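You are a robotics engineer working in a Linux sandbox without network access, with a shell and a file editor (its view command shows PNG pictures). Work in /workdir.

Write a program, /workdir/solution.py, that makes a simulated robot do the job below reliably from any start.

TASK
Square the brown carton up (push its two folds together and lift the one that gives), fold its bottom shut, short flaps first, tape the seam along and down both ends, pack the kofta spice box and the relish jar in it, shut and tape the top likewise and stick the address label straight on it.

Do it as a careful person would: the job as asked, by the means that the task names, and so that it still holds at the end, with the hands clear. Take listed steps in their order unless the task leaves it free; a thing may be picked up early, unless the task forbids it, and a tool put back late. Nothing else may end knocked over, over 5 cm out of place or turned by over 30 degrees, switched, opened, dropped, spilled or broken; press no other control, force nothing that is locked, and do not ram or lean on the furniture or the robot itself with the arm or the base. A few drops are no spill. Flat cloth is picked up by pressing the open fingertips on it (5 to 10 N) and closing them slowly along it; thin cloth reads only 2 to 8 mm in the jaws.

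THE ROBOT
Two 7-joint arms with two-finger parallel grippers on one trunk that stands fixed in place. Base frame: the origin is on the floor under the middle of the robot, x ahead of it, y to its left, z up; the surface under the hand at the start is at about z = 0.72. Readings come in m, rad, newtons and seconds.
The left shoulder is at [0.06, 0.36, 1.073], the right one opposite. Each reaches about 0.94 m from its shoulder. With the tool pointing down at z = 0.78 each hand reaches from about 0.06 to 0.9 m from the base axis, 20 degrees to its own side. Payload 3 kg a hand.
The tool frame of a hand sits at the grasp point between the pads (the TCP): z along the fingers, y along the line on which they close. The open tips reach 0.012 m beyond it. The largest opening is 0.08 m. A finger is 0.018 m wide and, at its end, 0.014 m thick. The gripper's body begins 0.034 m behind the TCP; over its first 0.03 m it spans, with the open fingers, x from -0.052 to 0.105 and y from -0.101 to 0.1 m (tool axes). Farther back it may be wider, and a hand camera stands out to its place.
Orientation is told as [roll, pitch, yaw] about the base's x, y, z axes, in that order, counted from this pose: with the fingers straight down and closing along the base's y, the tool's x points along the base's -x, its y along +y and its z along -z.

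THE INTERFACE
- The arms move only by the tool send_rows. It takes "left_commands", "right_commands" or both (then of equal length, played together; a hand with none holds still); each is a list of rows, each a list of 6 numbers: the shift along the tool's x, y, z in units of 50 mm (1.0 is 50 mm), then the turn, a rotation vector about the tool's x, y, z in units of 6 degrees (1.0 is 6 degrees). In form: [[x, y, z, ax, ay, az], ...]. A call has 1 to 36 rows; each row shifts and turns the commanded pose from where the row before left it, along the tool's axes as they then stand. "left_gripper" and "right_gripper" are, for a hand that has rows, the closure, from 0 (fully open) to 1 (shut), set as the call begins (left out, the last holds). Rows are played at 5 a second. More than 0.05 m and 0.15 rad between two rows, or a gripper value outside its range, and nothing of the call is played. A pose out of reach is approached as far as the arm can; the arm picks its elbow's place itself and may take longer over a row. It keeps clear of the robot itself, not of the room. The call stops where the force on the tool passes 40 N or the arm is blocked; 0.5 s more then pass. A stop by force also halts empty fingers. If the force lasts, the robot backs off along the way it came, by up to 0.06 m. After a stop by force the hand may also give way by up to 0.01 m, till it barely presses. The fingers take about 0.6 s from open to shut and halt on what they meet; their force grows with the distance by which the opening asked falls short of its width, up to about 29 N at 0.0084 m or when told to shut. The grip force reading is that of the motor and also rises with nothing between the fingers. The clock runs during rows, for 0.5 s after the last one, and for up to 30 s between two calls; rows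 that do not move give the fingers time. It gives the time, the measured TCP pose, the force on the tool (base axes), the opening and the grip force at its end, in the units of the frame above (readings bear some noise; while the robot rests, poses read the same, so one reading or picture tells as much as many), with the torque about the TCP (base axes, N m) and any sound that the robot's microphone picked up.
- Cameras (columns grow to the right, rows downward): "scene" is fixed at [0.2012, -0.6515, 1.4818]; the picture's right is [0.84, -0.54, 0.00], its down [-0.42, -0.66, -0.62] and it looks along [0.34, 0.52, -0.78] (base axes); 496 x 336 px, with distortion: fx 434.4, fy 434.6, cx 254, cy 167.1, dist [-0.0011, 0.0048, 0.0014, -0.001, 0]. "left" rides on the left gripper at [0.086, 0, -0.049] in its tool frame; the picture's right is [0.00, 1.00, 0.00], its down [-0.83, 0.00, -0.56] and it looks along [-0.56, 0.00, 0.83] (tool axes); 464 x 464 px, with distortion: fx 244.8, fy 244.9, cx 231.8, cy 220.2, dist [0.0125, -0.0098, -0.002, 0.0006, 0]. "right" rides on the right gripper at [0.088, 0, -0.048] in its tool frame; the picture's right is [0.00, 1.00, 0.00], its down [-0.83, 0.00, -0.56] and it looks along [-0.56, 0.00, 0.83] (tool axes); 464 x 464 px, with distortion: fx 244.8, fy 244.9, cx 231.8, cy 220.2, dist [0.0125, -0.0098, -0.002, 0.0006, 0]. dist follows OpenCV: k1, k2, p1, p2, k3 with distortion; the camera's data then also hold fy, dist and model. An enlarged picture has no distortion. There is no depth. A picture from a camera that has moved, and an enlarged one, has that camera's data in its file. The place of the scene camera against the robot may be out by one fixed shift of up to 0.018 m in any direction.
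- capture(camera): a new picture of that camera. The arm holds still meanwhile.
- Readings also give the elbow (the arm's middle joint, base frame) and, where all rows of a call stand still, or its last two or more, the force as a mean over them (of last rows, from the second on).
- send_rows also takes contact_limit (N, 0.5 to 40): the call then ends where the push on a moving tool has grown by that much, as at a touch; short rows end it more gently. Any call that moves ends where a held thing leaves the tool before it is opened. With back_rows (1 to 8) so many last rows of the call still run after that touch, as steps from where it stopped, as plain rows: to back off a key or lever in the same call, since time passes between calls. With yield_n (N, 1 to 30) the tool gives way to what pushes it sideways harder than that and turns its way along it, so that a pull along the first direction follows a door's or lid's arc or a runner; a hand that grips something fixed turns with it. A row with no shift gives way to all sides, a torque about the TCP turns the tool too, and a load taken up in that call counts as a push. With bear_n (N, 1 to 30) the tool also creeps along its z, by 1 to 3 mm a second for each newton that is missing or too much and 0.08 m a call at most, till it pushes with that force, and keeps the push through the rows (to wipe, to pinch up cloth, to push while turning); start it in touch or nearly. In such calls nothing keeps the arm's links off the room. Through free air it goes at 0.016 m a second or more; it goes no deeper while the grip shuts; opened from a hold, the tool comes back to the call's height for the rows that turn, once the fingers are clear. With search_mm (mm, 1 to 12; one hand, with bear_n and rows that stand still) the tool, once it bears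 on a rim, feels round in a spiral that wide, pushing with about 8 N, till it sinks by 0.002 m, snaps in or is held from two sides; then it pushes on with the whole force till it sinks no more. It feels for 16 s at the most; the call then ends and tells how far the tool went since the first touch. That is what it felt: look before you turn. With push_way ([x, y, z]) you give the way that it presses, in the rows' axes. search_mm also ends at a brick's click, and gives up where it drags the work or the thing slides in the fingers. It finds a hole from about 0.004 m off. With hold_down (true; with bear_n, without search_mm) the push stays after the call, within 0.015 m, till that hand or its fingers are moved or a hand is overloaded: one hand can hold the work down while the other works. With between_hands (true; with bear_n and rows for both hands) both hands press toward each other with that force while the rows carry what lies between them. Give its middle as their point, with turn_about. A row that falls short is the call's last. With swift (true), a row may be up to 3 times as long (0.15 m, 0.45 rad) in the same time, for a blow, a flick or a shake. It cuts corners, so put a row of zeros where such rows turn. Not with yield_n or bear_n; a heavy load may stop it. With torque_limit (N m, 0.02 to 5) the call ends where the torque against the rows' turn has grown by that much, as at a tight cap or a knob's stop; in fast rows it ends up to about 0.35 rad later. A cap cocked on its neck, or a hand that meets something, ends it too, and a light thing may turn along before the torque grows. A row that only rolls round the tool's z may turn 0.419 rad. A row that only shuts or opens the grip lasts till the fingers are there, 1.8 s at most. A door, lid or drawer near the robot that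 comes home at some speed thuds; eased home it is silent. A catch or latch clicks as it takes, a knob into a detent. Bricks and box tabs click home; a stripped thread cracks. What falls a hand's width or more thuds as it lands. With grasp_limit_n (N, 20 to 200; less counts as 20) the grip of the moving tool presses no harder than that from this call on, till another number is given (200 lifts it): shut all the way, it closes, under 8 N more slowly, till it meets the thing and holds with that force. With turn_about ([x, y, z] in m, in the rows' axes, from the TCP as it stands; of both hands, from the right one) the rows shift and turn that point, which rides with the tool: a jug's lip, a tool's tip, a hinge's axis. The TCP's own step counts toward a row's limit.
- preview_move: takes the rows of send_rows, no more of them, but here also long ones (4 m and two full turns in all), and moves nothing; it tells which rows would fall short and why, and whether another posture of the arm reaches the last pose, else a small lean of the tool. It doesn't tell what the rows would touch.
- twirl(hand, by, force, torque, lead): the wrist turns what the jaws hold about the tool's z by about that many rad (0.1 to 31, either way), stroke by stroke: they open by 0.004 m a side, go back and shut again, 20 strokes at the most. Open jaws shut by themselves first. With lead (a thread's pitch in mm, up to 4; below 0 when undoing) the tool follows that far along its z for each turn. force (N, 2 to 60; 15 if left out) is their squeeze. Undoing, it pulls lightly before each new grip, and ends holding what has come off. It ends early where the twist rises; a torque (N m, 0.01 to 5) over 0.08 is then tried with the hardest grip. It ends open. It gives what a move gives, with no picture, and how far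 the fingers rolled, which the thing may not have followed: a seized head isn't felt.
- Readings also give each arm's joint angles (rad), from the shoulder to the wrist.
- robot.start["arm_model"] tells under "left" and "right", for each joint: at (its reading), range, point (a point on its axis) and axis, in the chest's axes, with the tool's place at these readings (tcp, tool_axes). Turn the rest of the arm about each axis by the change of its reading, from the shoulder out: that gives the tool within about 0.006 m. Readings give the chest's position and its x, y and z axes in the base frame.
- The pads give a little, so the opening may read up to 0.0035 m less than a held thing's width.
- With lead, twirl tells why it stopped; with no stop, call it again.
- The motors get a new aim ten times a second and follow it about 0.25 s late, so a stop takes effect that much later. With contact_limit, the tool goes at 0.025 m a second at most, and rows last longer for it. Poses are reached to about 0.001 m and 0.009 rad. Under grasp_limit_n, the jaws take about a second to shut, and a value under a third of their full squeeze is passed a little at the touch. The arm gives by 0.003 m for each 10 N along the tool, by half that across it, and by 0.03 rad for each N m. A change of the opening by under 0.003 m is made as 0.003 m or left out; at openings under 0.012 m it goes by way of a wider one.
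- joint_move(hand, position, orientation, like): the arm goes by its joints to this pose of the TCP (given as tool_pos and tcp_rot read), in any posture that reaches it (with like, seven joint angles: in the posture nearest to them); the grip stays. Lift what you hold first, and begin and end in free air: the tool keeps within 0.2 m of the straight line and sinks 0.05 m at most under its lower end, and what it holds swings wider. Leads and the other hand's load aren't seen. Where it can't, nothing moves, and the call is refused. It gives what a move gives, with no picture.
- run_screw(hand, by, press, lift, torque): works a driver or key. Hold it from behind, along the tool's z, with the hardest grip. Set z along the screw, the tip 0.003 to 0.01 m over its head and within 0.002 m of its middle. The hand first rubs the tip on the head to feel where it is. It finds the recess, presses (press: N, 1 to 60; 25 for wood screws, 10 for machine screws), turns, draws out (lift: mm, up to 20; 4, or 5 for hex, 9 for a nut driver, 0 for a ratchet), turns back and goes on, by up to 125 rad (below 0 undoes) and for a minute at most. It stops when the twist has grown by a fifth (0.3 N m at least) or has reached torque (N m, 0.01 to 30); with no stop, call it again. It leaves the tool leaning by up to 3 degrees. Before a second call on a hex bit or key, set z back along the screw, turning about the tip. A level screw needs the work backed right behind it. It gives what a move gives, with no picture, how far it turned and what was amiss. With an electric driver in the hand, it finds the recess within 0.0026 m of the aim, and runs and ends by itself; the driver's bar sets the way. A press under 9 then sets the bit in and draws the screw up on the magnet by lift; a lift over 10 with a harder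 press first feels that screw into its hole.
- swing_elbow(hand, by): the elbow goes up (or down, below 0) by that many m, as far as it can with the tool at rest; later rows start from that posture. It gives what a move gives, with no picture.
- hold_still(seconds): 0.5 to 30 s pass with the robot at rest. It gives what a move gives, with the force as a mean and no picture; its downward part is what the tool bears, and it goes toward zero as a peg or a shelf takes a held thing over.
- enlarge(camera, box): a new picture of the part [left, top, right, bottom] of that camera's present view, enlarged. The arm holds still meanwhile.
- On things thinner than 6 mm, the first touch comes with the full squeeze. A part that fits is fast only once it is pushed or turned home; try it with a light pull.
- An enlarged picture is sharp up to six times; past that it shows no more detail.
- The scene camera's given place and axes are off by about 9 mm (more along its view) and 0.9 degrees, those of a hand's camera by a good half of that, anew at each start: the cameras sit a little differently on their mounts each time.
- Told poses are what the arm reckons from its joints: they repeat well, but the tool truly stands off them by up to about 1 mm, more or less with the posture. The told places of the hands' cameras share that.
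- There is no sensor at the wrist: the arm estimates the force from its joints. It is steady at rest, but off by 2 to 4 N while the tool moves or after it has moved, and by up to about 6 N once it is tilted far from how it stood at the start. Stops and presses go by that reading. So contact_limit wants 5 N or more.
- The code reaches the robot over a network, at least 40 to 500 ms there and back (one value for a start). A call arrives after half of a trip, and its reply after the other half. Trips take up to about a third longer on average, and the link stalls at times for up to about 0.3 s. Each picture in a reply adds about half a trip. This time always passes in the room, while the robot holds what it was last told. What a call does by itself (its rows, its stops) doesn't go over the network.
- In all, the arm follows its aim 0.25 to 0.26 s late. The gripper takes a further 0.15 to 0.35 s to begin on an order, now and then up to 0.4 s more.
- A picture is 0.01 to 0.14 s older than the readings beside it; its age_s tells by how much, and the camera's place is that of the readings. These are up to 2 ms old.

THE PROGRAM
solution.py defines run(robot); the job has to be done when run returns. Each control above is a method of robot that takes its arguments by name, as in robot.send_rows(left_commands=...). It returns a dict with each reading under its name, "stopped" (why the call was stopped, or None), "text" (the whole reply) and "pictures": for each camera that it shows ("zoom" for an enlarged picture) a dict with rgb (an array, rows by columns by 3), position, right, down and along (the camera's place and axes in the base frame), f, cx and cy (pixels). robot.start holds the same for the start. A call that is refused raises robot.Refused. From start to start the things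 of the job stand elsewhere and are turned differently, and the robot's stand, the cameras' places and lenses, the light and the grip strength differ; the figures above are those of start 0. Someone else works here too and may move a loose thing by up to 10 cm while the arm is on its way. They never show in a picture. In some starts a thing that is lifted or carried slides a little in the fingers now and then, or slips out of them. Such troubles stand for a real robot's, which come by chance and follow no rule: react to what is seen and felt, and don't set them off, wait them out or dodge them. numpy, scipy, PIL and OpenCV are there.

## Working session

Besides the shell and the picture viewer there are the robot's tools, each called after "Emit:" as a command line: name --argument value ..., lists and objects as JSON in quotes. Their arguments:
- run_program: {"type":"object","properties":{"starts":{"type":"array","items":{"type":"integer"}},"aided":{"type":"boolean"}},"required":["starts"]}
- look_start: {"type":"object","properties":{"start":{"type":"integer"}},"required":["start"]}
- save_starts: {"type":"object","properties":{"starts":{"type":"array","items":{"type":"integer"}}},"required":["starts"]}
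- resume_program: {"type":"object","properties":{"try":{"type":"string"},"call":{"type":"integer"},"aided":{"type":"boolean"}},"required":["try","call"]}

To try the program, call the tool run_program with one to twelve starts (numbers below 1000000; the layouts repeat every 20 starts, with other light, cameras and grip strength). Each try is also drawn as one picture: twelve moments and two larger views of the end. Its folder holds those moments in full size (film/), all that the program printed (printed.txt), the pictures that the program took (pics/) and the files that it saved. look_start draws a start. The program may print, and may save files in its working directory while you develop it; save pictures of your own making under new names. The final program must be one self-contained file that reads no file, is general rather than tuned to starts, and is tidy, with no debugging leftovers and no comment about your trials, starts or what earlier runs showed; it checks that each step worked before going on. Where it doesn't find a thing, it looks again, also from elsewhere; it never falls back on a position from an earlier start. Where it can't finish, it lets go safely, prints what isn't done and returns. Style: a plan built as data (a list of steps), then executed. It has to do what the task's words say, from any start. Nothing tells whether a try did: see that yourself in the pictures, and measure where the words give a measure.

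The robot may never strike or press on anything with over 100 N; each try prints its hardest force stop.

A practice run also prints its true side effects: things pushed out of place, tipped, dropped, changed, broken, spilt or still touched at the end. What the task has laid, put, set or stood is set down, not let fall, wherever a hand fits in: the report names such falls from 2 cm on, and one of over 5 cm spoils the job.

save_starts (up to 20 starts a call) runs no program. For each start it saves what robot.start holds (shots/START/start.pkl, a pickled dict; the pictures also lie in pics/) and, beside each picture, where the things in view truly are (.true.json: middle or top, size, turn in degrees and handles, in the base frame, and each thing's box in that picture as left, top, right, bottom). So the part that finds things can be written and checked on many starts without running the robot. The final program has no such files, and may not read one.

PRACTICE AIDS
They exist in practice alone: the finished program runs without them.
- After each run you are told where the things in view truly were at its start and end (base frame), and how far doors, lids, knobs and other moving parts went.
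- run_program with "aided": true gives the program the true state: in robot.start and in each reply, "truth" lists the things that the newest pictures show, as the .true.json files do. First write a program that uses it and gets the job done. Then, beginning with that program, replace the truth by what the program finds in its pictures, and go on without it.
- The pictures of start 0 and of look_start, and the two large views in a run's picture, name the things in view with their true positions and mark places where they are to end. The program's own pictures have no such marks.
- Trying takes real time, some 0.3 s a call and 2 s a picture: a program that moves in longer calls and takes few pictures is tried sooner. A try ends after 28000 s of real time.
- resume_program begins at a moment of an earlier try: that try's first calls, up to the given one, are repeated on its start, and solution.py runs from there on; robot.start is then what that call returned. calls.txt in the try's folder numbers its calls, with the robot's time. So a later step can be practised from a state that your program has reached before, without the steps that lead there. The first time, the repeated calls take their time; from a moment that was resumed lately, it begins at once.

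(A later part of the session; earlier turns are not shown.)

Emit:
run_program --starts '[260,261,262,263,264,265,266,267,268,269]'

```text
start 260: the program ran to its end; ended at 952 s after 420 calls; force stops 0; side effects: none; picture: runs/123_start260/film.png
truly, at the start (base frame, m): brown carton middle [0.537, -0.161, 0.722], turned -117.0 degrees; kofta spice box middle [0.514, 0.195, 0.74], turned -170.0 degrees; brown carton inside top [0.497, -0.141, 0.798], turned -117.0 degrees; relish jar middle [0.473, 0.052, 0.752], turned 155.0 degrees; address label middle [0.633, 0.122, 0.795], turned -118.0 degrees; brown carton back wall middle [0.469, -0.295, 0.731], turned to 178.0 degrees (shut 90.0, open 0.0); brown carton back top flap middle [0.548, -0.335, 0.731], turned to 0.0 degrees (shut 90.0, open 0.0); brown carton right wall middle [0.452, -0.326, 0.724], turned to 2.0 degrees (shut 90.0, open 0.0); brown carton back bottom flap middle [0.389, -0.254, 0.731], turned to 0.0 degrees (shut 90.0, open 0.0); brown carton front top flap middle [0.616, -0.202, 0.722], turned to 0.0 degrees (shut 90.0, open 0.0); brown carton left wall middle [0.553, -0.13, 0.728], turned to 2.0 degrees (shut 90.0, open 0.0); brown carton left top flap middle [0.628, -0.169, 0.728], turned to 0.0 degrees (shut 90.0, open 0.0); brown carton front bottom flap middle [0.458, -0.121, 0.722], turned to 0.0 degrees (shut 90.0, open 0.0); brown carton left bottom flap middle [0.477, -0.091, 0.728], turned to 0.0 degrees (shut 90.0, open 0.0); label feeder middle [0.656, 0.11, 0.757], turned -118.0 degrees; leaflet middle [0.855, -0.246, 0.853], turned -101.0 degrees
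truly, at the end (base frame, m): brown carton middle [0.496, -0.123, 0.773], turned 20.0 degrees; address label middle [0.497, -0.166, 0.825], turned -70.0 degrees; brown carton front top flap middle [0.509, -0.159, 0.823], turned to 90.2 degrees (shut 90.0, open 0.0); brown carton back top flap middle [0.539, -0.23, 0.823], turned to 90.1 degrees (shut 90.0, open 0.0); brown carton left top flap middle [0.455, -0.219, 0.819], turned to 89.9 degrees (shut 90.0, open 0.0); brown carton back wall middle [0.552, -0.266, 0.772], turned to 91.3 degrees (shut 90.0, open 0.0); brown carton left wall middle [0.419, -0.233, 0.772], turned to 88.7 degrees (shut 90.0, open 0.0); brown carton right top flap middle [0.593, -0.169, 0.819], turned to 89.9 degrees (shut 90.0, open 0.0); brown carton right wall middle [0.629, -0.155, 0.772], turned to 88.7 degrees (shut 90.0, open 0.0); red tape gun middle [0.57, -0.649, 0.749], turned 37.0 degrees; label feeder middle [0.656, 0.109, 0.757], turned -117.0 degrees
truly, parts that move: brown carton back wall turns from 90 (shut) to 0 (open) degrees: 178 at the start, 45 to 178 on the way, 91.3 at the end; brown carton back top flap turns from 90 (shut) to 0 (open) degrees: 0 at the start, -99.3 to 90.6 on the way, 90.1 at the end; brown carton right wall turns from 90 (shut) to 0 (open) degrees: 2 at the start, 2 to 135 on the way, 88.7 at the end; brown carton back bottom flap turns from 90 (shut) to 0 (open) degrees: 0 at the start, -17 to 90.3 on the way, 89.9 at the end; brown carton front top flap turns from 90 (shut) to 0 (open) degrees: 0 at the start, -98.8 to 90.3 on the way, 90.2 at the end; brown carton left wall turns from 90 (shut) to 0 (open) degrees: 2 at the start, 2 to 135 on the way, 88.7 at the end; brown carton left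 top flap turns from 90 (shut) to 0 (open) degrees: 0 at the start, 0 to 120.6 on the way, 89.9 at the end; brown carton front bottom flap turns from 90 (shut) to 0 (open) degrees: 0 at the start, -2.4 to 90.3 on the way, 90 at the end
Trouble on trying to tape the bottom: stopped in row 6 (right hand): the held thing left the tool; the commanded pose is now the measured one
Trouble on trying to pack the relish jar: the jar is not where it was
The carton is packed, taped and labelled.

start 261: the program ran to its end; ended at 883 s after 391 calls; force stops 0; side effects: none; picture: runs/123_start261/film.png
truly, at the start (base frame, m): brown carton middle [0.55, -0.175, 0.722], turned -90.0 degrees; kofta spice box middle [0.508, 0.16, 0.74], turned 68.0 degrees; brown carton inside top [0.505, -0.175, 0.798], turned -90.0 degrees; relish jar middle [0.414, 0.169, 0.752], turned 52.0 degrees; address label middle [0.645, 0.08, 0.795], turned -90.0 degrees; brown carton back wall middle [0.55, -0.325, 0.731], turned to 178.0 degrees (shut 90.0, open 0.0); brown carton back bottom flap middle [0.461, -0.325, 0.731], turned to 0.0 degrees (shut 90.0, open 0.0); brown carton back top flap middle [0.639, -0.325, 0.731], turned to 0.0 degrees (shut 90.0, open 0.0); label feeder middle [0.671, 0.08, 0.757], turned -90.0 degrees; brown carton front bottom flap middle [0.461, -0.175, 0.722], turned to 0.0 degrees (shut 90.0, open 0.0); brown carton left wall middle [0.55, -0.14, 0.728], turned to 2.0 degrees (shut 90.0, open 0.0); brown carton front top flap middle [0.639, -0.175, 0.722], turned to 0.0 degrees (shut 90.0, open 0.0); brown carton left bottom flap middle [0.465, -0.14, 0.728], turned to 0.0 degrees (shut 90.0, open 0.0); brown carton left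 top flap middle [0.635, -0.14, 0.728], turned to 0.0 degrees (shut 90.0, open 0.0); red tape gun middle [0.514, -0.606, 0.749], turned 10.0 degrees; leaflet middle [0.899, -0.25, 0.853], turned -90.0 degrees
truly, at the end (base frame, m): brown carton middle [0.493, -0.12, 0.773], turned 19.0 degrees; address label middle [0.494, -0.163, 0.825], turned -71.0 degrees; brown carton front top flap middle [0.505, -0.156, 0.823], turned to 90.2 degrees (shut 90.0, open 0.0); brown carton back top flap middle [0.534, -0.228, 0.823], turned to 90.0 degrees (shut 90.0, open 0.0); brown carton left top flap middle [0.45, -0.215, 0.819], turned to 89.9 degrees (shut 90.0, open 0.0); brown carton back wall middle [0.547, -0.264, 0.772], turned to 91.5 degrees (shut 90.0, open 0.0); brown carton left wall middle [0.414, -0.228, 0.772], turned to 88.5 degrees (shut 90.0, open 0.0); brown carton right top flap middle [0.589, -0.168, 0.819], turned to 89.9 degrees (shut 90.0, open 0.0); brown carton right wall middle [0.625, -0.155, 0.772], turned to 88.5 degrees (shut 90.0, open 0.0); red tape gun middle [0.511, -0.601, 0.749], turned 11.0 degrees; label feeder middle [0.671, 0.08, 0.757], turned -90.0 degrees
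truly, parts that move: brown carton back wall turns from 90 (shut) to 0 (open) degrees: 178 at the start, 45 to 178 on the way, 91.5 at the end; brown carton back bottom flap turns from 90 (shut) to 0 (open) degrees: 0 at the start, -38.2 to 90.3 on the way, 89.9 at the end; brown carton back top flap turns from 90 (shut) to 0 (open) degrees: 0 at the start, -100.4 to 90.5 on the way, 90 at the end; brown carton front bottom flap turns from 90 (shut) to 0 (open) degrees: 0 at the start, -2.9 to 90.3 on the way, 90 at the end; brown carton left wall turns from 90 (shut) to 0 (open) degrees: 2 at the start, 2 to 135 on the way, 88.5 at the end; brown carton front top flap turns from 90 (shut) to 0 (open) degrees: 0 at the start, -98.9 to 90.3 on the way, 90.2 at the end; brown carton left bottom flap turns from 90 (shut) to 0 (open) degrees: 0 at the start, 0 to 110.3 on the way, 89.7 at the end; brown carton left top flap turns from 90 (shut) to 0 (open) degrees: 0 at the start, -0.9 to 118.6 on the way, 89.9 at the end
The carton is packed, taped and labelled.

start 262: the program ran to its end; ended at 401 s after 182 calls; force stops 0; side effects: none; picture: runs/123_start262/film.png
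truly, at the start (base frame, m): brown carton middle [0.513, -0.157, 0.722], turned -107.0 degrees; kofta spice box middle [0.416, 0.185, 0.74], turned -137.0 degrees; brown carton inside top [0.47, -0.145, 0.798], turned -107.0 degrees; relish jar middle [0.461, 0.05, 0.752], turned -33.0 degrees; address label middle [0.609, 0.102, 0.795], turned -112.0 degrees; label feeder middle [0.634, 0.093, 0.757], turned -112.0 degrees; brown carton back wall middle [0.47, -0.301, 0.731], turned to 178.0 degrees (shut 90.0, open 0.0); brown carton left wall middle [0.523, -0.124, 0.728], turned to 2.0 degrees (shut 90.0, open 0.0); brown carton back top flap middle [0.555, -0.326, 0.731], turned to 0.0 degrees (shut 90.0, open 0.0); brown carton front top flap middle [0.598, -0.183, 0.722], turned to 0.0 degrees (shut 90.0, open 0.0); brown carton back bottom flap middle [0.385, -0.276, 0.731], turned to 0.0 degrees (shut 90.0, open 0.0); brown carton left top flap middle [0.604, -0.148, 0.728], turned to 0.0 degrees (shut 90.0, open 0.0); brown carton right wall middle [0.46, -0.335, 0.724], turned to 2.0 degrees (shut 90.0, open 0.0); brown carton front bottom flap middle [0.428, -0.132, 0.722], turned to 0.0 degrees (shut 90.0, open 0.0); brown carton left bottom flap middle [0.442, -0.1, 0.728], turned to 0.0 degrees (shut 90.0, open 0.0); brown carton right top flap middle [0.542, -0.359, 0.724], turned to -0.0 degrees (shut 90.0, open 0.0)
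truly, at the end (base frame, m): brown carton middle [0.478, -0.092, 0.846], turned -154.0 degrees; kofta spice box middle [0.416, 0.185, 0.74], turned -137.0 degrees; relish jar middle [0.549, 0.27, 0.752], turned 27.0 degrees; address label middle [0.609, 0.102, 0.795], turned -112.0 degrees; brown carton back bottom flap middle [0.526, -0.206, 0.92], turned to 52.5 degrees (shut 90.0, open 0.0); brown carton right bottom flap middle [0.443, -0.196, 0.894], turned to 88.7 degrees (shut 90.0, open 0.0); brown carton back wall middle [0.539, -0.233, 0.846], turned to 92.4 degrees (shut 90.0, open 0.0); brown carton right wall middle [0.408, -0.211, 0.846], turned to 87.6 degrees (shut 90.0, open 0.0); brown carton front bottom flap middle [0.491, -0.118, 0.922], turned to 48.9 degrees (shut 90.0, open 0.0); label feeder middle [0.634, 0.093, 0.757], turned -112.0 degrees
truly, parts that move: brown carton back wall turns from 90 (shut) to 0 (open) degrees: 178 at the start, 45 to 178 on the way, 92.4 at the end; brown carton left wall turns from 90 (shut) to 0 (open) degrees: 2 at the start, 2 to 135 on the way, 87.6 at the end; brown carton back top flap turns from 90 (shut) to 0 (open) degrees: 0 at the start, 0 to 3.8 on the way, 1 at the end; brown carton front top flap turns from 90 (shut) to 0 (open) degrees: 0 at the start, -1.1 to 2.7 on the way, 1 at the end; brown carton back bottom flap turns from 90 (shut) to 0 (open) degrees: 0 at the start, -14.8 to 90 on the way, 52.5 at the end; brown carton left top flap turns from 90 (shut) to 0 (open) degrees: 0 at the start, 0 to 0 on the way, 0 at the end; brown carton right wall turns from 90 (shut) to 0 (open) degrees: 2 at the start, 2 to 135 on the way, 87.6 at the end; brown carton front bottom flap turns from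 90 (shut) to 0 (open) degrees: 0 at the start, -2.3 to 90 on the way, 48.9 at the end
Trouble on trying to tape the bottom: stopped in row 6 (right hand): the held thing left the tool; the commanded pose is now the measured one
Stopped, as the gun is nowhere to be seen. Not done: tape the bottom; turn it upright; spread the top open; pack the spice box; pack the relish jar; fold the top's far short flap; fold the top's near short flap; raise the top's long flaps; fold the top's long flaps; tape the top; make room for labelling; peel the label off; lay the label on the lid; press the label on

start 263: the program ran to its end; ended at 922 s after 400 calls; force stops 0; side effects: none; picture: runs/123_start263/film.png
truly, at the start (base frame, m): brown carton middle [0.559, -0.137, 0.722], turned -120.0 degrees; kofta spice box middle [0.331, 0.099, 0.74], turned -86.0 degrees; brown carton inside top [0.521, -0.114, 0.798], turned -120.0 degrees; relish jar middle [0.464, 0.093, 0.752], turned 174.0 degrees; address label middle [0.595, 0.13, 0.795], turned -90.0 degrees; label feeder middle [0.621, 0.13, 0.757], turned -90.0 degrees; brown carton back wall middle [0.484, -0.266, 0.731], turned to 178.0 degrees (shut 90.0, open 0.0); brown carton right wall middle [0.466, -0.297, 0.724], turned to 2.0 degrees (shut 90.0, open 0.0); brown carton back top flap middle [0.56, -0.311, 0.731], turned to 0.0 degrees (shut 90.0, open 0.0); brown carton right top flap middle [0.539, -0.339, 0.724], turned to -0.0 degrees (shut 90.0, open 0.0); brown carton back bottom flap middle [0.407, -0.221, 0.731], turned to 0.0 degrees (shut 90.0, open 0.0); brown carton right bottom flap middle [0.393, -0.254, 0.724], turned to -0.0 degrees (shut 90.0, open 0.0); brown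 carton front top flap middle [0.636, -0.181, 0.722], turned to 0.0 degrees (shut 90.0, open 0.0); brown carton left wall middle [0.577, -0.106, 0.728], turned to 2.0 degrees (shut 90.0, open 0.0); brown carton front bottom flap middle [0.483, -0.092, 0.722], turned to 0.0 degrees (shut 90.0, open 0.0); brown carton left top flap middle [0.65, -0.149, 0.728], turned to 0.0 degrees (shut 90.0, open 0.0)
truly, at the end (base frame, m): brown carton middle [0.466, -0.095, 0.773], turned 24.0 degrees; address label middle [0.474, -0.14, 0.825], turned -66.0 degrees; brown carton front top flap middle [0.482, -0.13, 0.823], turned to 90.2 degrees (shut 90.0, open 0.0); brown carton back top flap middle [0.517, -0.199, 0.823], turned to 90.0 degrees (shut 90.0, open 0.0); brown carton left top flap middle [0.432, -0.194, 0.819], turned to 89.9 degrees (shut 90.0, open 0.0); brown carton back wall middle [0.532, -0.234, 0.772], turned to 91.4 degrees (shut 90.0, open 0.0); brown carton left wall middle [0.397, -0.211, 0.772], turned to 88.6 degrees (shut 90.0, open 0.0); brown carton right top flap middle [0.567, -0.136, 0.819], turned to 89.9 degrees (shut 90.0, open 0.0); brown carton right wall middle [0.601, -0.119, 0.772], turned to 88.6 degrees (shut 90.0, open 0.0); red tape gun middle [0.464, -0.557, 0.749], turned 12.0 degrees; label feeder middle [0.621, 0.13, 0.757], turned -90.0 degrees
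truly, parts that move: brown carton back wall turns from 90 (shut) to 0 (open) degrees: 178 at the start, 45 to 178 on the way, 91.4 at the end; brown carton right wall turns from 90 (shut) to 0 (open) degrees: 2 at the start, 2 to 135 on the way, 88.6 at the end; brown carton back top flap turns from 90 (shut) to 0 (open) degrees: 0 at the start, -99.2 to 90.3 on the way, 90 at the end; brown carton right top flap turns from 90 (shut) to 0 (open) degrees: -0 at the start, -0 to 118.9 on the way, 89.9 at the end; brown carton back bottom flap turns from 90 (shut) to 0 (open) degrees: 0 at the start, -18.8 to 90.4 on the way, 89.9 at the end; brown carton right bottom flap turns from 90 (shut) to 0 (open) degrees: -0 at the start, -0 to 113.2 on the way, 89.7 at the end; brown carton front top flap turns from 90 (shut) to 0 (open) degrees: 0 at the start, -99 to 90.3 on the way, 90.2 at the end; brown carton left wall turns from 90 (shut) to 0 (open) degrees: 2 at the start, 2 to 135 on the way, 88.6 at the end
Trouble on trying to make room: the box is not where it was
The carton is packed, taped and labelled.

start 264: the program ran to its end; ended at 904 s after 425 calls; force stops 0; side effects: none; picture: runs/123_start264/film.png
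truly, at the start (base frame, m): brown carton middle [0.493, -0.256, 0.722], turned -70.0 degrees; kofta spice box middle [0.499, 0.092, 0.74], turned 28.0 degrees; brown carton inside top [0.451, -0.271, 0.798], turned -70.0 degrees; relish jar middle [0.503, -0.029, 0.752], turned -13.0 degrees; address label middle [0.654, 0.002, 0.795], turned -65.0 degrees; brown carton back bottom flap middle [0.46, -0.427, 0.731], turned to 0.0 degrees (shut 90.0, open 0.0); brown carton front bottom flap middle [0.41, -0.286, 0.722], turned to 0.0 degrees (shut 90.0, open 0.0); brown carton left bottom flap middle [0.402, -0.251, 0.728], turned to 0.0 degrees (shut 90.0, open 0.0); brown carton back wall middle [0.544, -0.397, 0.731], turned to 178.0 degrees (shut 90.0, open 0.0); brown carton left wall middle [0.482, -0.223, 0.728], turned to 2.0 degrees (shut 90.0, open 0.0); label feeder middle [0.678, 0.013, 0.757], turned -65.0 degrees; brown carton back top flap middle [0.627, -0.367, 0.731], turned to 0.0 degrees (shut 90.0, open 0.0); brown carton left top flap middle [0.562, -0.194, 0.728], turned to 0.0 degrees (shut 90.0, open 0.0); brown carton front top flap middle [0.577, -0.226, 0.722], turned to 0.0 degrees (shut 90.0, open 0.0); red tape gun middle [0.518, -0.606, 0.749], turned 13.0 degrees
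truly, at the end (base frame, m): brown carton middle [0.507, -0.146, 0.773], turned 23.0 degrees; address label middle [0.512, -0.191, 0.825], turned -66.0 degrees; brown carton front top flap middle [0.522, -0.181, 0.823], turned to 90.2 degrees (shut 90.0, open 0.0); brown carton back top flap middle [0.554, -0.252, 0.823], turned to 90.0 degrees (shut 90.0, open 0.0); brown carton left top flap middle [0.47, -0.245, 0.819], turned to 89.9 degrees (shut 90.0, open 0.0); brown carton back wall middle [0.57, -0.287, 0.772], turned to 90.9 degrees (shut 90.0, open 0.0); brown carton left wall middle [0.435, -0.261, 0.772], turned to 89.1 degrees (shut 90.0, open 0.0); brown carton right top flap middle [0.606, -0.188, 0.819], turned to 89.9 degrees (shut 90.0, open 0.0); brown carton right wall middle [0.641, -0.172, 0.772], turned to 89.1 degrees (shut 90.0, open 0.0); red tape gun middle [0.519, -0.605, 0.749], turned 14.0 degrees; leaflet middle [0.808, -0.348, 0.853], turned -93.0 degrees; label feeder middle [0.678, 0.013, 0.757], turned -65.0 degrees
truly, parts that move: brown carton back bottom flap turns from 90 (shut) to 0 (open) degrees: 0 at the start, -19 to 90.5 on the way, 89.9 at the end; brown carton front bottom flap turns from 90 (shut) to 0 (open) degrees: 0 at the start, -2.4 to 90.3 on the way, 90 at the end; brown carton left bottom flap turns from 90 (shut) to 0 (open) degrees: 0 at the start, 0 to 113.1 on the way, 89.7 at the end; brown carton back wall turns from 90 (shut) to 0 (open) degrees: 178 at the start, 45 to 178 on the way, 90.9 at the end; brown carton left wall turns from 90 (shut) to 0 (open) degrees: 2 at the start, 2 to 135 on the way, 89.1 at the end; brown carton back top flap turns from 90 (shut) to 0 (open) degrees: 0 at the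 start, -98.8 to 90.5 on the way, 90 at the end; brown carton left top flap turns from 90 (shut) to 0 (open) degrees: 0 at the start, 0 to 119.1 on the way, 89.9 at the end; brown carton front top flap turns from 90 (shut) to 0 (open) degrees: 0 at the start, -99.1 to 90.3 on the way, 90.2 at the end
Trouble on trying to make room: the jar is not where it was
The carton is packed, taped and labelled.

start 265: the program ran to its end; ended at 878 s after 378 calls; force stops 0; side effects: none; picture: runs/123_start265/film.png
truly, at the start (base frame, m): brown carton middle [0.518, -0.052, 0.722], turned -110.0 degrees; kofta spice box middle [0.519, 0.266, 0.74], turned -146.0 degrees; brown carton inside top [0.476, -0.037, 0.798], turned -110.0 degrees; relish jar middle [0.537, 0.155, 0.752], turned 51.0 degrees; address label middle [0.677, 0.128, 0.795], turned -95.0 degrees; brown carton back top flap middle [0.55, -0.224, 0.731], turned to 0.0 degrees (shut 90.0, open 0.0); label feeder middle [0.702, 0.126, 0.757], turned -95.0 degrees; brown carton back wall middle [0.467, -0.193, 0.731], turned to 178.0 degrees (shut 90.0, open 0.0); brown carton right top flap middle [0.535, -0.255, 0.724], turned to -0.0 degrees (shut 90.0, open 0.0); brown carton right wall middle [0.455, -0.226, 0.724], turned to 2.0 degrees (shut 90.0, open 0.0); brown carton front top flap middle [0.602, -0.083, 0.722], turned to 0.0 degrees (shut 90.0, open 0.0); brown carton left top flap middle [0.61, -0.048, 0.728], turned to 0.0 degrees (shut 90.0, open 0.0); brown carton left wall middle [0.53, -0.019, 0.728], turned to 2.0 degrees (shut 90.0, open 0.0); brown carton back bottom flap middle [0.383, -0.163, 0.731], turned to 0.0 degrees (shut 90.0, open 0.0);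 brown carton right bottom flap middle [0.375, -0.197, 0.724], turned to -0.0 degrees (shut 90.0, open 0.0); brown carton front bottom flap middle [0.435, -0.022, 0.722], turned to 0.0 degrees (shut 90.0, open 0.0)
truly, at the end (base frame, m): brown carton middle [0.516, -0.062, 0.773], turned 19.0 degrees; address label middle [0.518, -0.105, 0.825], turned -71.0 degrees; brown carton front top flap middle [0.529, -0.098, 0.823], turned to 90.2 degrees (shut 90.0, open 0.0); brown carton back top flap middle [0.558, -0.17, 0.823], turned to 90.0 degrees (shut 90.0, open 0.0); brown carton left top flap middle [0.473, -0.157, 0.819], turned to 89.9 degrees (shut 90.0, open 0.0); brown carton back wall middle [0.57, -0.206, 0.772], turned to 91.7 degrees (shut 90.0, open 0.0); brown carton left wall middle [0.437, -0.17, 0.772], turned to 88.3 degrees (shut 90.0, open 0.0); brown carton right top flap middle [0.613, -0.111, 0.819], turned to 89.9 degrees (shut 90.0, open 0.0); red tape gun middle [0.588, -0.469, 0.749], turned 5.0 degrees; brown carton right wall middle [0.649, -0.098, 0.772], turned to 88.3 degrees (shut 90.0, open 0.0); label feeder middle [0.703, 0.126, 0.757], turned -95.0 degrees
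truly, parts that move: brown carton back top flap turns from 90 (shut) to 0 (open) degrees: 0 at the start, -98.6 to 90.3 on the way, 90 at the end; brown carton back wall turns from 90 (shut) to 0 (open) degrees: 178 at the start, 45 to 178 on the way, 91.7 at the end; brown carton right top flap turns from 90 (shut) to 0 (open) degrees: -0 at the start, -0 to 118 on the way, 89.9 at the end; brown carton right wall turns from 90 (shut) to 0 (open) degrees: 2 at the start, 2 to 135 on the way, 88.3 at the end; brown carton front top flap turns from 90 (shut) to 0 (open) degrees: 0 at the start, -99.5 to 90.3 on the way, 90.2 at the end; brown carton left top flap turns from 90 (shut) to 0 (open) degrees: 0 at the start, -1.2 to 119.5 on the way, 89.9 at the end; brown carton left wall turns from 90 (shut) to 0 (open) degrees: 2 at the start, 2 to 135 on the way, 88.3 at the end; brown carton back bottom flap turns from 90 (shut) to 0 (open) degrees: 0 at the start, -35.6 to 90.5 on the way, 89.9 at the end
The carton is packed, taped and labelled.

start 266: the program ran to its end; ended at 848 s after 373 calls; force stops 0; side effects: none; picture: runs/123_start266/film.png
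truly, at the start (base frame, m): brown carton middle [0.6, -0.125, 0.722], turned -90.0 degrees; kofta spice box middle [0.475, 0.192, 0.74], turned 3.0 degrees; brown carton inside top [0.555, -0.125, 0.798], turned -90.0 degrees; relish jar middle [0.496, 0.027, 0.752], turned 95.0 degrees; address label middle [0.695, 0.13, 0.795], turned -90.0 degrees; brown carton back bottom flap middle [0.511, -0.275, 0.731], turned to 0.0 degrees (shut 90.0, open 0.0); brown carton right bottom flap middle [0.515, -0.31, 0.724], turned to -0.0 degrees (shut 90.0, open 0.0); brown carton back wall middle [0.6, -0.275, 0.731], turned to 178.0 degrees (shut 90.0, open 0.0); brown carton right wall middle [0.6, -0.31, 0.724], turned to 2.0 degrees (shut 90.0, open 0.0); brown carton front bottom flap middle [0.511, -0.125, 0.722], turned to 0.0 degrees (shut 90.0, open 0.0); brown carton left bottom flap middle [0.515, -0.09, 0.728], turned to 0.0 degrees (shut 90.0, open 0.0); brown carton back top flap middle [0.689, -0.275, 0.731], turned to 0.0 degrees (shut 90.0, open 0.0); brown carton left wall middle [0.6, -0.09, 0.728], turned to 2.0 degrees (shut 90.0, open 0.0); label feeder middle [0.721, 0.13, 0.757], turned -90.0 degrees; brown carton right top flap middle [0.685, -0.31, 0.724], turned to -0.0 degrees (shut 90.0, open 0.0); brown carton front top flap middle [0.689, -0.125, 0.722], turned to 0.0 degrees (shut 90.0, open 0.0)
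truly, at the end (base frame, m): brown carton middle [0.521, -0.087, 0.773], turned 19.0 degrees; address label middle [0.526, -0.131, 0.825], turned -71.0 degrees; brown carton front top flap middle [0.534, -0.123, 0.823], turned to 90.2 degrees (shut 90.0, open 0.0); brown carton back top flap middle [0.563, -0.195, 0.823], turned to 90.0 degrees (shut 90.0, open 0.0); brown carton left top flap middle [0.478, -0.182, 0.819], turned to 89.9 degrees (shut 90.0, open 0.0); brown carton back wall middle [0.575, -0.231, 0.772], turned to 91.6 degrees (shut 90.0, open 0.0); brown carton left wall middle [0.443, -0.196, 0.772], turned to 88.4 degrees (shut 90.0, open 0.0); brown carton right top flap middle [0.618, -0.136, 0.819], turned to 89.9 degrees (shut 90.0, open 0.0); brown carton right wall middle [0.654, -0.123, 0.772], turned to 88.4 degrees (shut 90.0, open 0.0); red tape gun middle [0.56, -0.552, 0.749], turned 12.0 degrees; label feeder middle [0.721, 0.13, 0.757], turned -90.0 degrees
truly, parts that move: brown carton back bottom flap turns from 90 (shut) to 0 (open) degrees: 0 at the start, -19.3 to 90.3 on the way, 89.9 at the end; brown carton right bottom flap turns from 90 (shut) to 0 (open) degrees: -0 at the start, -0 to 116 on the way, 89.7 at the end; brown carton back wall turns from 90 (shut) to 0 (open) degrees: 178 at the start, 45 to 178 on the way, 91.6 at the end; brown carton right wall turns from 90 (shut) to 0 (open) degrees: 2 at the start, 2 to 135 on the way, 88.4 at the end; brown carton front bottom flap turns from 90 (shut) to 0 (open) degrees: 0 at the start, -2.4 to 90.3 on the way, 90 at the end; brown carton left bottom flap turns from 90 (shut) to 0 (open) degrees: 0 at the start, 0 to 115 on the way, 89.7 at the end; brown carton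 back top flap turns from 90 (shut) to 0 (open) degrees: 0 at the start, -97.9 to 90.4 on the way, 90 at the end; brown carton left wall turns from 90 (shut) to 0 (open) degrees: 2 at the start, 2 to 135 on the way, 88.4 at the end
The carton is packed, taped and labelled.

start 267: the program ran to its end; ended at 891 s after 393 calls; force stops 0; side effects: none; picture: runs/123_start267/film.png
truly, at the start (base frame, m): brown carton middle [0.489, -0.215, 0.722], turned -86.0 degrees; kofta spice box middle [0.405, 0.08, 0.74], turned 60.0 degrees; brown carton inside top [0.444, -0.219, 0.798], turned -86.0 degrees; relish jar middle [0.4, -0.021, 0.752], turned 126.0 degrees; address label middle [0.587, -0.024, 0.795], turned -92.0 degrees; label feeder middle [0.613, -0.025, 0.757], turned -92.0 degrees; brown carton back bottom flap middle [0.411, -0.371, 0.731], turned to 0.0 degrees (shut 90.0, open 0.0); brown carton back wall middle [0.5, -0.365, 0.731], turned to 178.0 degrees (shut 90.0, open 0.0); brown carton front bottom flap middle [0.4, -0.222, 0.722], turned to 0.0 degrees (shut 90.0, open 0.0); brown carton left bottom flap middle [0.401, -0.187, 0.728], turned to 0.0 degrees (shut 90.0, open 0.0); brown carton left wall middle [0.486, -0.18, 0.728], turned to 2.0 degrees (shut 90.0, open 0.0); brown carton back top flap middle [0.588, -0.358, 0.731], turned to 0.0 degrees (shut 90.0, open 0.0); brown carton front top flap middle [0.577, -0.209, 0.722], turned to 0.0 degrees (shut 90.0, open 0.0); brown carton left top flap middle [0.571, -0.174, 0.728], turned to 0.0 degrees (shut 90.0, open 0.0); red tape gun middle [0.476, -0.559, 0.749], turned 11.0 degrees; leaflet middle [0.831, -0.281, 0.853], turned -77.0 degrees
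truly, at the end (base frame, m): brown carton middle [0.503, -0.16, 0.773], turned 28.0 degrees; address label middle [0.513, -0.202, 0.825], turned -61.0 degrees; brown carton front top flap middle [0.521, -0.194, 0.823], turned to 90.1 degrees (shut 90.0, open 0.0); brown carton left top flap middle [0.475, -0.262, 0.819], turned to 89.8 degrees (shut 90.0, open 0.0); brown carton back top flap middle [0.56, -0.261, 0.823], turned to 90.0 degrees (shut 90.0, open 0.0); brown carton left wall middle [0.442, -0.28, 0.772], turned to 88.9 degrees (shut 90.0, open 0.0); brown carton back wall middle [0.578, -0.294, 0.772], turned to 91.1 degrees (shut 90.0, open 0.0); brown carton right top flap middle [0.606, -0.193, 0.819], turned to 89.8 degrees (shut 90.0, open 0.0); red tape gun middle [0.476, -0.552, 0.749], turned 12.0 degrees; brown carton right wall middle [0.639, -0.174, 0.772], turned to 88.9 degrees (shut 90.0, open 0.0); label feeder middle [0.613, -0.025, 0.757], turned -91.0 degrees; leaflet middle [0.831, -0.281, 0.853], turned -77.0 degrees
truly, parts that move: brown carton back bottom flap turns from 90 (shut) to 0 (open) degrees: 0 at the start, -13.1 to 90.4 on the way, 89.9 at the end; brown carton back wall turns from 90 (shut) to 0 (open) degrees: 178 at the start, 45 to 178 on the way, 91.1 at the end; brown carton front bottom flap turns from 90 (shut) to 0 (open) degrees: 0 at the start, -2.4 to 90.3 on the way, 90 at the end; brown carton left bottom flap turns from 90 (shut) to 0 (open) degrees: 0 at the start, 0 to 109.4 on the way, 89.7 at the end; brown carton left wall turns from 90 (shut) to 0 (open) degrees: 2 at the start, 2 to 135 on the way, 88.9 at the end; brown carton back top flap turns from 90 (shut) to 0 (open) degrees: 0 at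 the start, -99.4 to 90.6 on the way, 90 at the end; brown carton front top flap turns from 90 (shut) to 0 (open) degrees: 0 at the start, -99 to 90.3 on the way, 90.1 at the end; brown carton left top flap turns from 90 (shut) to 0 (open) degrees: 0 at the start, 0 to 120.5 on the way, 89.8 at the end
The carton is packed, taped and labelled.

start 268: the program ran to its end; ended at 885 s after 365 calls; force stops 0; side effects: none; picture: runs/123_start268/film.png
truly, at the start (base frame, m): brown carton middle [0.51, -0.131, 0.722], turned -108.0 degrees; kofta spice box middle [0.389, 0.166, 0.74], turned -67.0 degrees; brown carton inside top [0.467, -0.117, 0.798], turned -108.0 degrees; relish jar middle [0.53, 0.296, 0.752], turned -72.0 degrees; address label middle [0.543, 0.103, 0.795], turned -83.0 degrees; label feeder middle [0.569, 0.106, 0.757], turned -83.0 degrees; brown carton back top flap middle [0.547, -0.302, 0.731], turned to 0.0 degrees (shut 90.0, open 0.0); brown carton front top flap middle [0.594, -0.159, 0.722], turned to 0.0 degrees (shut 90.0, open 0.0); brown carton left top flap middle [0.602, -0.125, 0.728], turned to 0.0 degrees (shut 90.0, open 0.0); brown carton back wall middle [0.463, -0.274, 0.731], turned to 178.0 degrees (shut 90.0, open 0.0); leaflet middle [0.82, -0.134, 0.853], turned -88.0 degrees; brown carton left wall middle [0.521, -0.098, 0.728], turned to 2.0 degrees (shut 90.0, open 0.0); brown carton right wall middle [0.452, -0.307, 0.724], turned to 2.0 degrees (shut 90.0, open 0.0); brown carton back bottom flap middle [0.379, -0.246, 0.731], turned to 0.0 degrees (shut 90.0, open 0.0); brown carton front bottom flap middle [0.425, -0.104, 0.722], turned to 0.0 degrees (shut 90.0, open 0.0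); brown carton left bottom flap middle [0.44, -0.072, 0.728], turned to 0.0 degrees (shut 90.0, open 0.0)
truly, at the end (base frame, m): brown carton middle [0.488, -0.135, 0.772], turned 29.0 degrees; address label middle [0.497, -0.177, 0.825], turned -61.0 degrees; brown carton front top flap middle [0.506, -0.169, 0.823], turned to 90.2 degrees (shut 90.0, open 0.0); brown carton left top flap middle [0.46, -0.237, 0.819], turned to 89.9 degrees (shut 90.0, open 0.0); brown carton back top flap middle [0.544, -0.236, 0.823], turned to 90.0 degrees (shut 90.0, open 0.0); brown carton left wall middle [0.427, -0.256, 0.772], turned to 89.2 degrees (shut 90.0, open 0.0); brown carton right top flap middle [0.59, -0.167, 0.819], turned to 89.9 degrees (shut 90.0, open 0.0); brown carton back wall middle [0.563, -0.269, 0.772], turned to 90.8 degrees (shut 90.0, open 0.0); red tape gun middle [0.497, -0.498, 0.749], turned 10.0 degrees; brown carton right wall middle [0.623, -0.149, 0.772], turned to 89.2 degrees (shut 90.0, open 0.0); label feeder middle [0.569, 0.106, 0.757], turned -83.0 degrees
truly, parts that move: brown carton back top flap turns from 90 (shut) to 0 (open) degrees: 0 at the start, -99.5 to 90.3 on the way, 90 at the end; brown carton front top flap turns from 90 (shut) to 0 (open) degrees: 0 at the start, -96.8 to 90.3 on the way, 90.2 at the end; brown carton left top flap turns from 90 (shut) to 0 (open) degrees: 0 at the start, 0 to 120.3 on the way, 89.9 at the end; brown carton back wall turns from 90 (shut) to 0 (open) degrees: 178 at the start, 45 to 178 on the way, 90.8 at the end; brown carton left wall turns from 90 (shut) to 0 (open) degrees: 2 at the start, 2 to 135 on the way, 89.2 at the end; brown carton right wall turns from 90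 (shut) to 0 (open) degrees: 2 at the start, 2 to 135 on the way, 89.2 at the end; brown carton back bottom flap turns from 90 (shut) to 0 (open) degrees: 0 at the start, -14.7 to 90.4 on the way, 90 at the end; brown carton front bottom flap turns from 90 (shut) to 0 (open) degrees: 0 at the start, -2.3 to 90.3 on the way, 90 at the end
The carton is packed, taped and labelled.

start 269: the program ran to its end; ended at 980 s after 375 calls; force stops 0; side effects: none; picture: runs/123_start269/film.png
truly, at the start (base frame, m): brown carton middle [0.569, -0.215, 0.722], turned -96.0 degrees; kofta spice box middle [0.6, -0.003, 0.74], turned -99.0 degrees; brown carton inside top [0.525, -0.21, 0.798], turned -96.0 degrees; relish jar middle [0.611, 0.164, 0.752], turned -70.0 degrees; address label middle [0.722, 0.043, 0.795], turned -79.0 degrees; brown carton back wall middle [0.552, -0.363, 0.731], turned to 178.0 degrees (shut 90.0, open 0.0); brown carton back bottom flap middle [0.464, -0.354, 0.731], turned to 0.0 degrees (shut 90.0, open 0.0); brown carton front bottom flap middle [0.481, -0.205, 0.722], turned to 0.0 degrees (shut 90.0, open 0.0); brown carton right wall middle [0.548, -0.399, 0.724], turned to 2.0 degrees (shut 90.0, open 0.0); brown carton left wall middle [0.573, -0.18, 0.728], turned to 2.0 degrees (shut 90.0, open 0.0); brown carton right bottom flap middle [0.464, -0.389, 0.724], turned to -0.0 degrees (shut 90.0, open 0.0); brown carton left bottom flap middle [0.489, -0.17, 0.728], turned to 0.0 degrees (shut 90.0, open 0.0); brown carton back top flap middle [0.641, -0.373, 0.731], turned to 0.0 degrees (shut 90.0, open 0.0); brown carton front top flap middle [0.657, -0.224, 0.722], turned to 0.0 degrees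 (shut 90.0, open 0.0); brown carton right top flap middle [0.633, -0.408, 0.724], turned to -0.0 degrees (shut 90.0, open 0.0); brown carton left top flap middle [0.658, -0.189, 0.728], turned to 0.0 degrees (shut 90.0, open 0.0)
truly, at the end (base frame, m): brown carton middle [0.535, -0.076, 0.773], turned 14.0 degrees; address label middle [0.533, -0.12, 0.825], turned -75.0 degrees; brown carton front top flap middle [0.545, -0.113, 0.823], turned to 90.2 degrees (shut 90.0, open 0.0); brown carton back top flap middle [0.568, -0.186, 0.823], turned to 90.0 degrees (shut 90.0, open 0.0); brown carton left top flap middle [0.485, -0.167, 0.819], turned to 89.8 degrees (shut 90.0, open 0.0); brown carton back wall middle [0.577, -0.223, 0.772], turned to 91.5 degrees (shut 90.0, open 0.0); brown carton left wall middle [0.448, -0.178, 0.772], turned to 88.5 degrees (shut 90.0, open 0.0); brown carton right top flap middle [0.628, -0.132, 0.819], turned to 89.8 degrees (shut 90.0, open 0.0); brown carton right wall middle [0.665, -0.122, 0.772], turned to 88.5 degrees (shut 90.0, open 0.0); red tape gun middle [0.616, -0.566, 0.749], turned -10.0 degrees; label feeder middle [0.748, 0.047, 0.757], turned -79.0 degrees
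truly, parts that move: brown carton back wall turns from 90 (shut) to 0 (open) degrees: 178 at the start, 45 to 178 on the way, 91.5 at the end; brown carton back bottom flap turns from 90 (shut) to 0 (open) degrees: 0 at the start, -15.4 to 90.5 on the way, 89.9 at the end; brown carton front bottom flap turns from 90 (shut) to 0 (open) degrees: 0 at the start, -2.3 to 90.3 on the way, 89.9 at the end; brown carton right wall turns from 90 (shut) to 0 (open) degrees: 2 at the start, 2 to 135 on the way, 88.5 at the end; brown carton left wall turns from 90 (shut) to 0 (open) degrees: 2 at the start, 2 to 135 on the way, 88.5 at the end; brown carton right bottom flap turns from 90 (shut) to 0 (open) degrees: -0 at the start, -0 to 112.1 on the way, 89.7 at the end; brown carton left bottom flap turns from 90 (shut) to 0 (open) degrees: 0 at the start, 0 to 113.6 on the way, 89.7 at the end; brown carton back top flap turns from 90 (shut) to 0 (open) degrees: 0 at the start, -99 to 90.3 on the way, 90 at the end
The carton is packed, taped and labelled.
```

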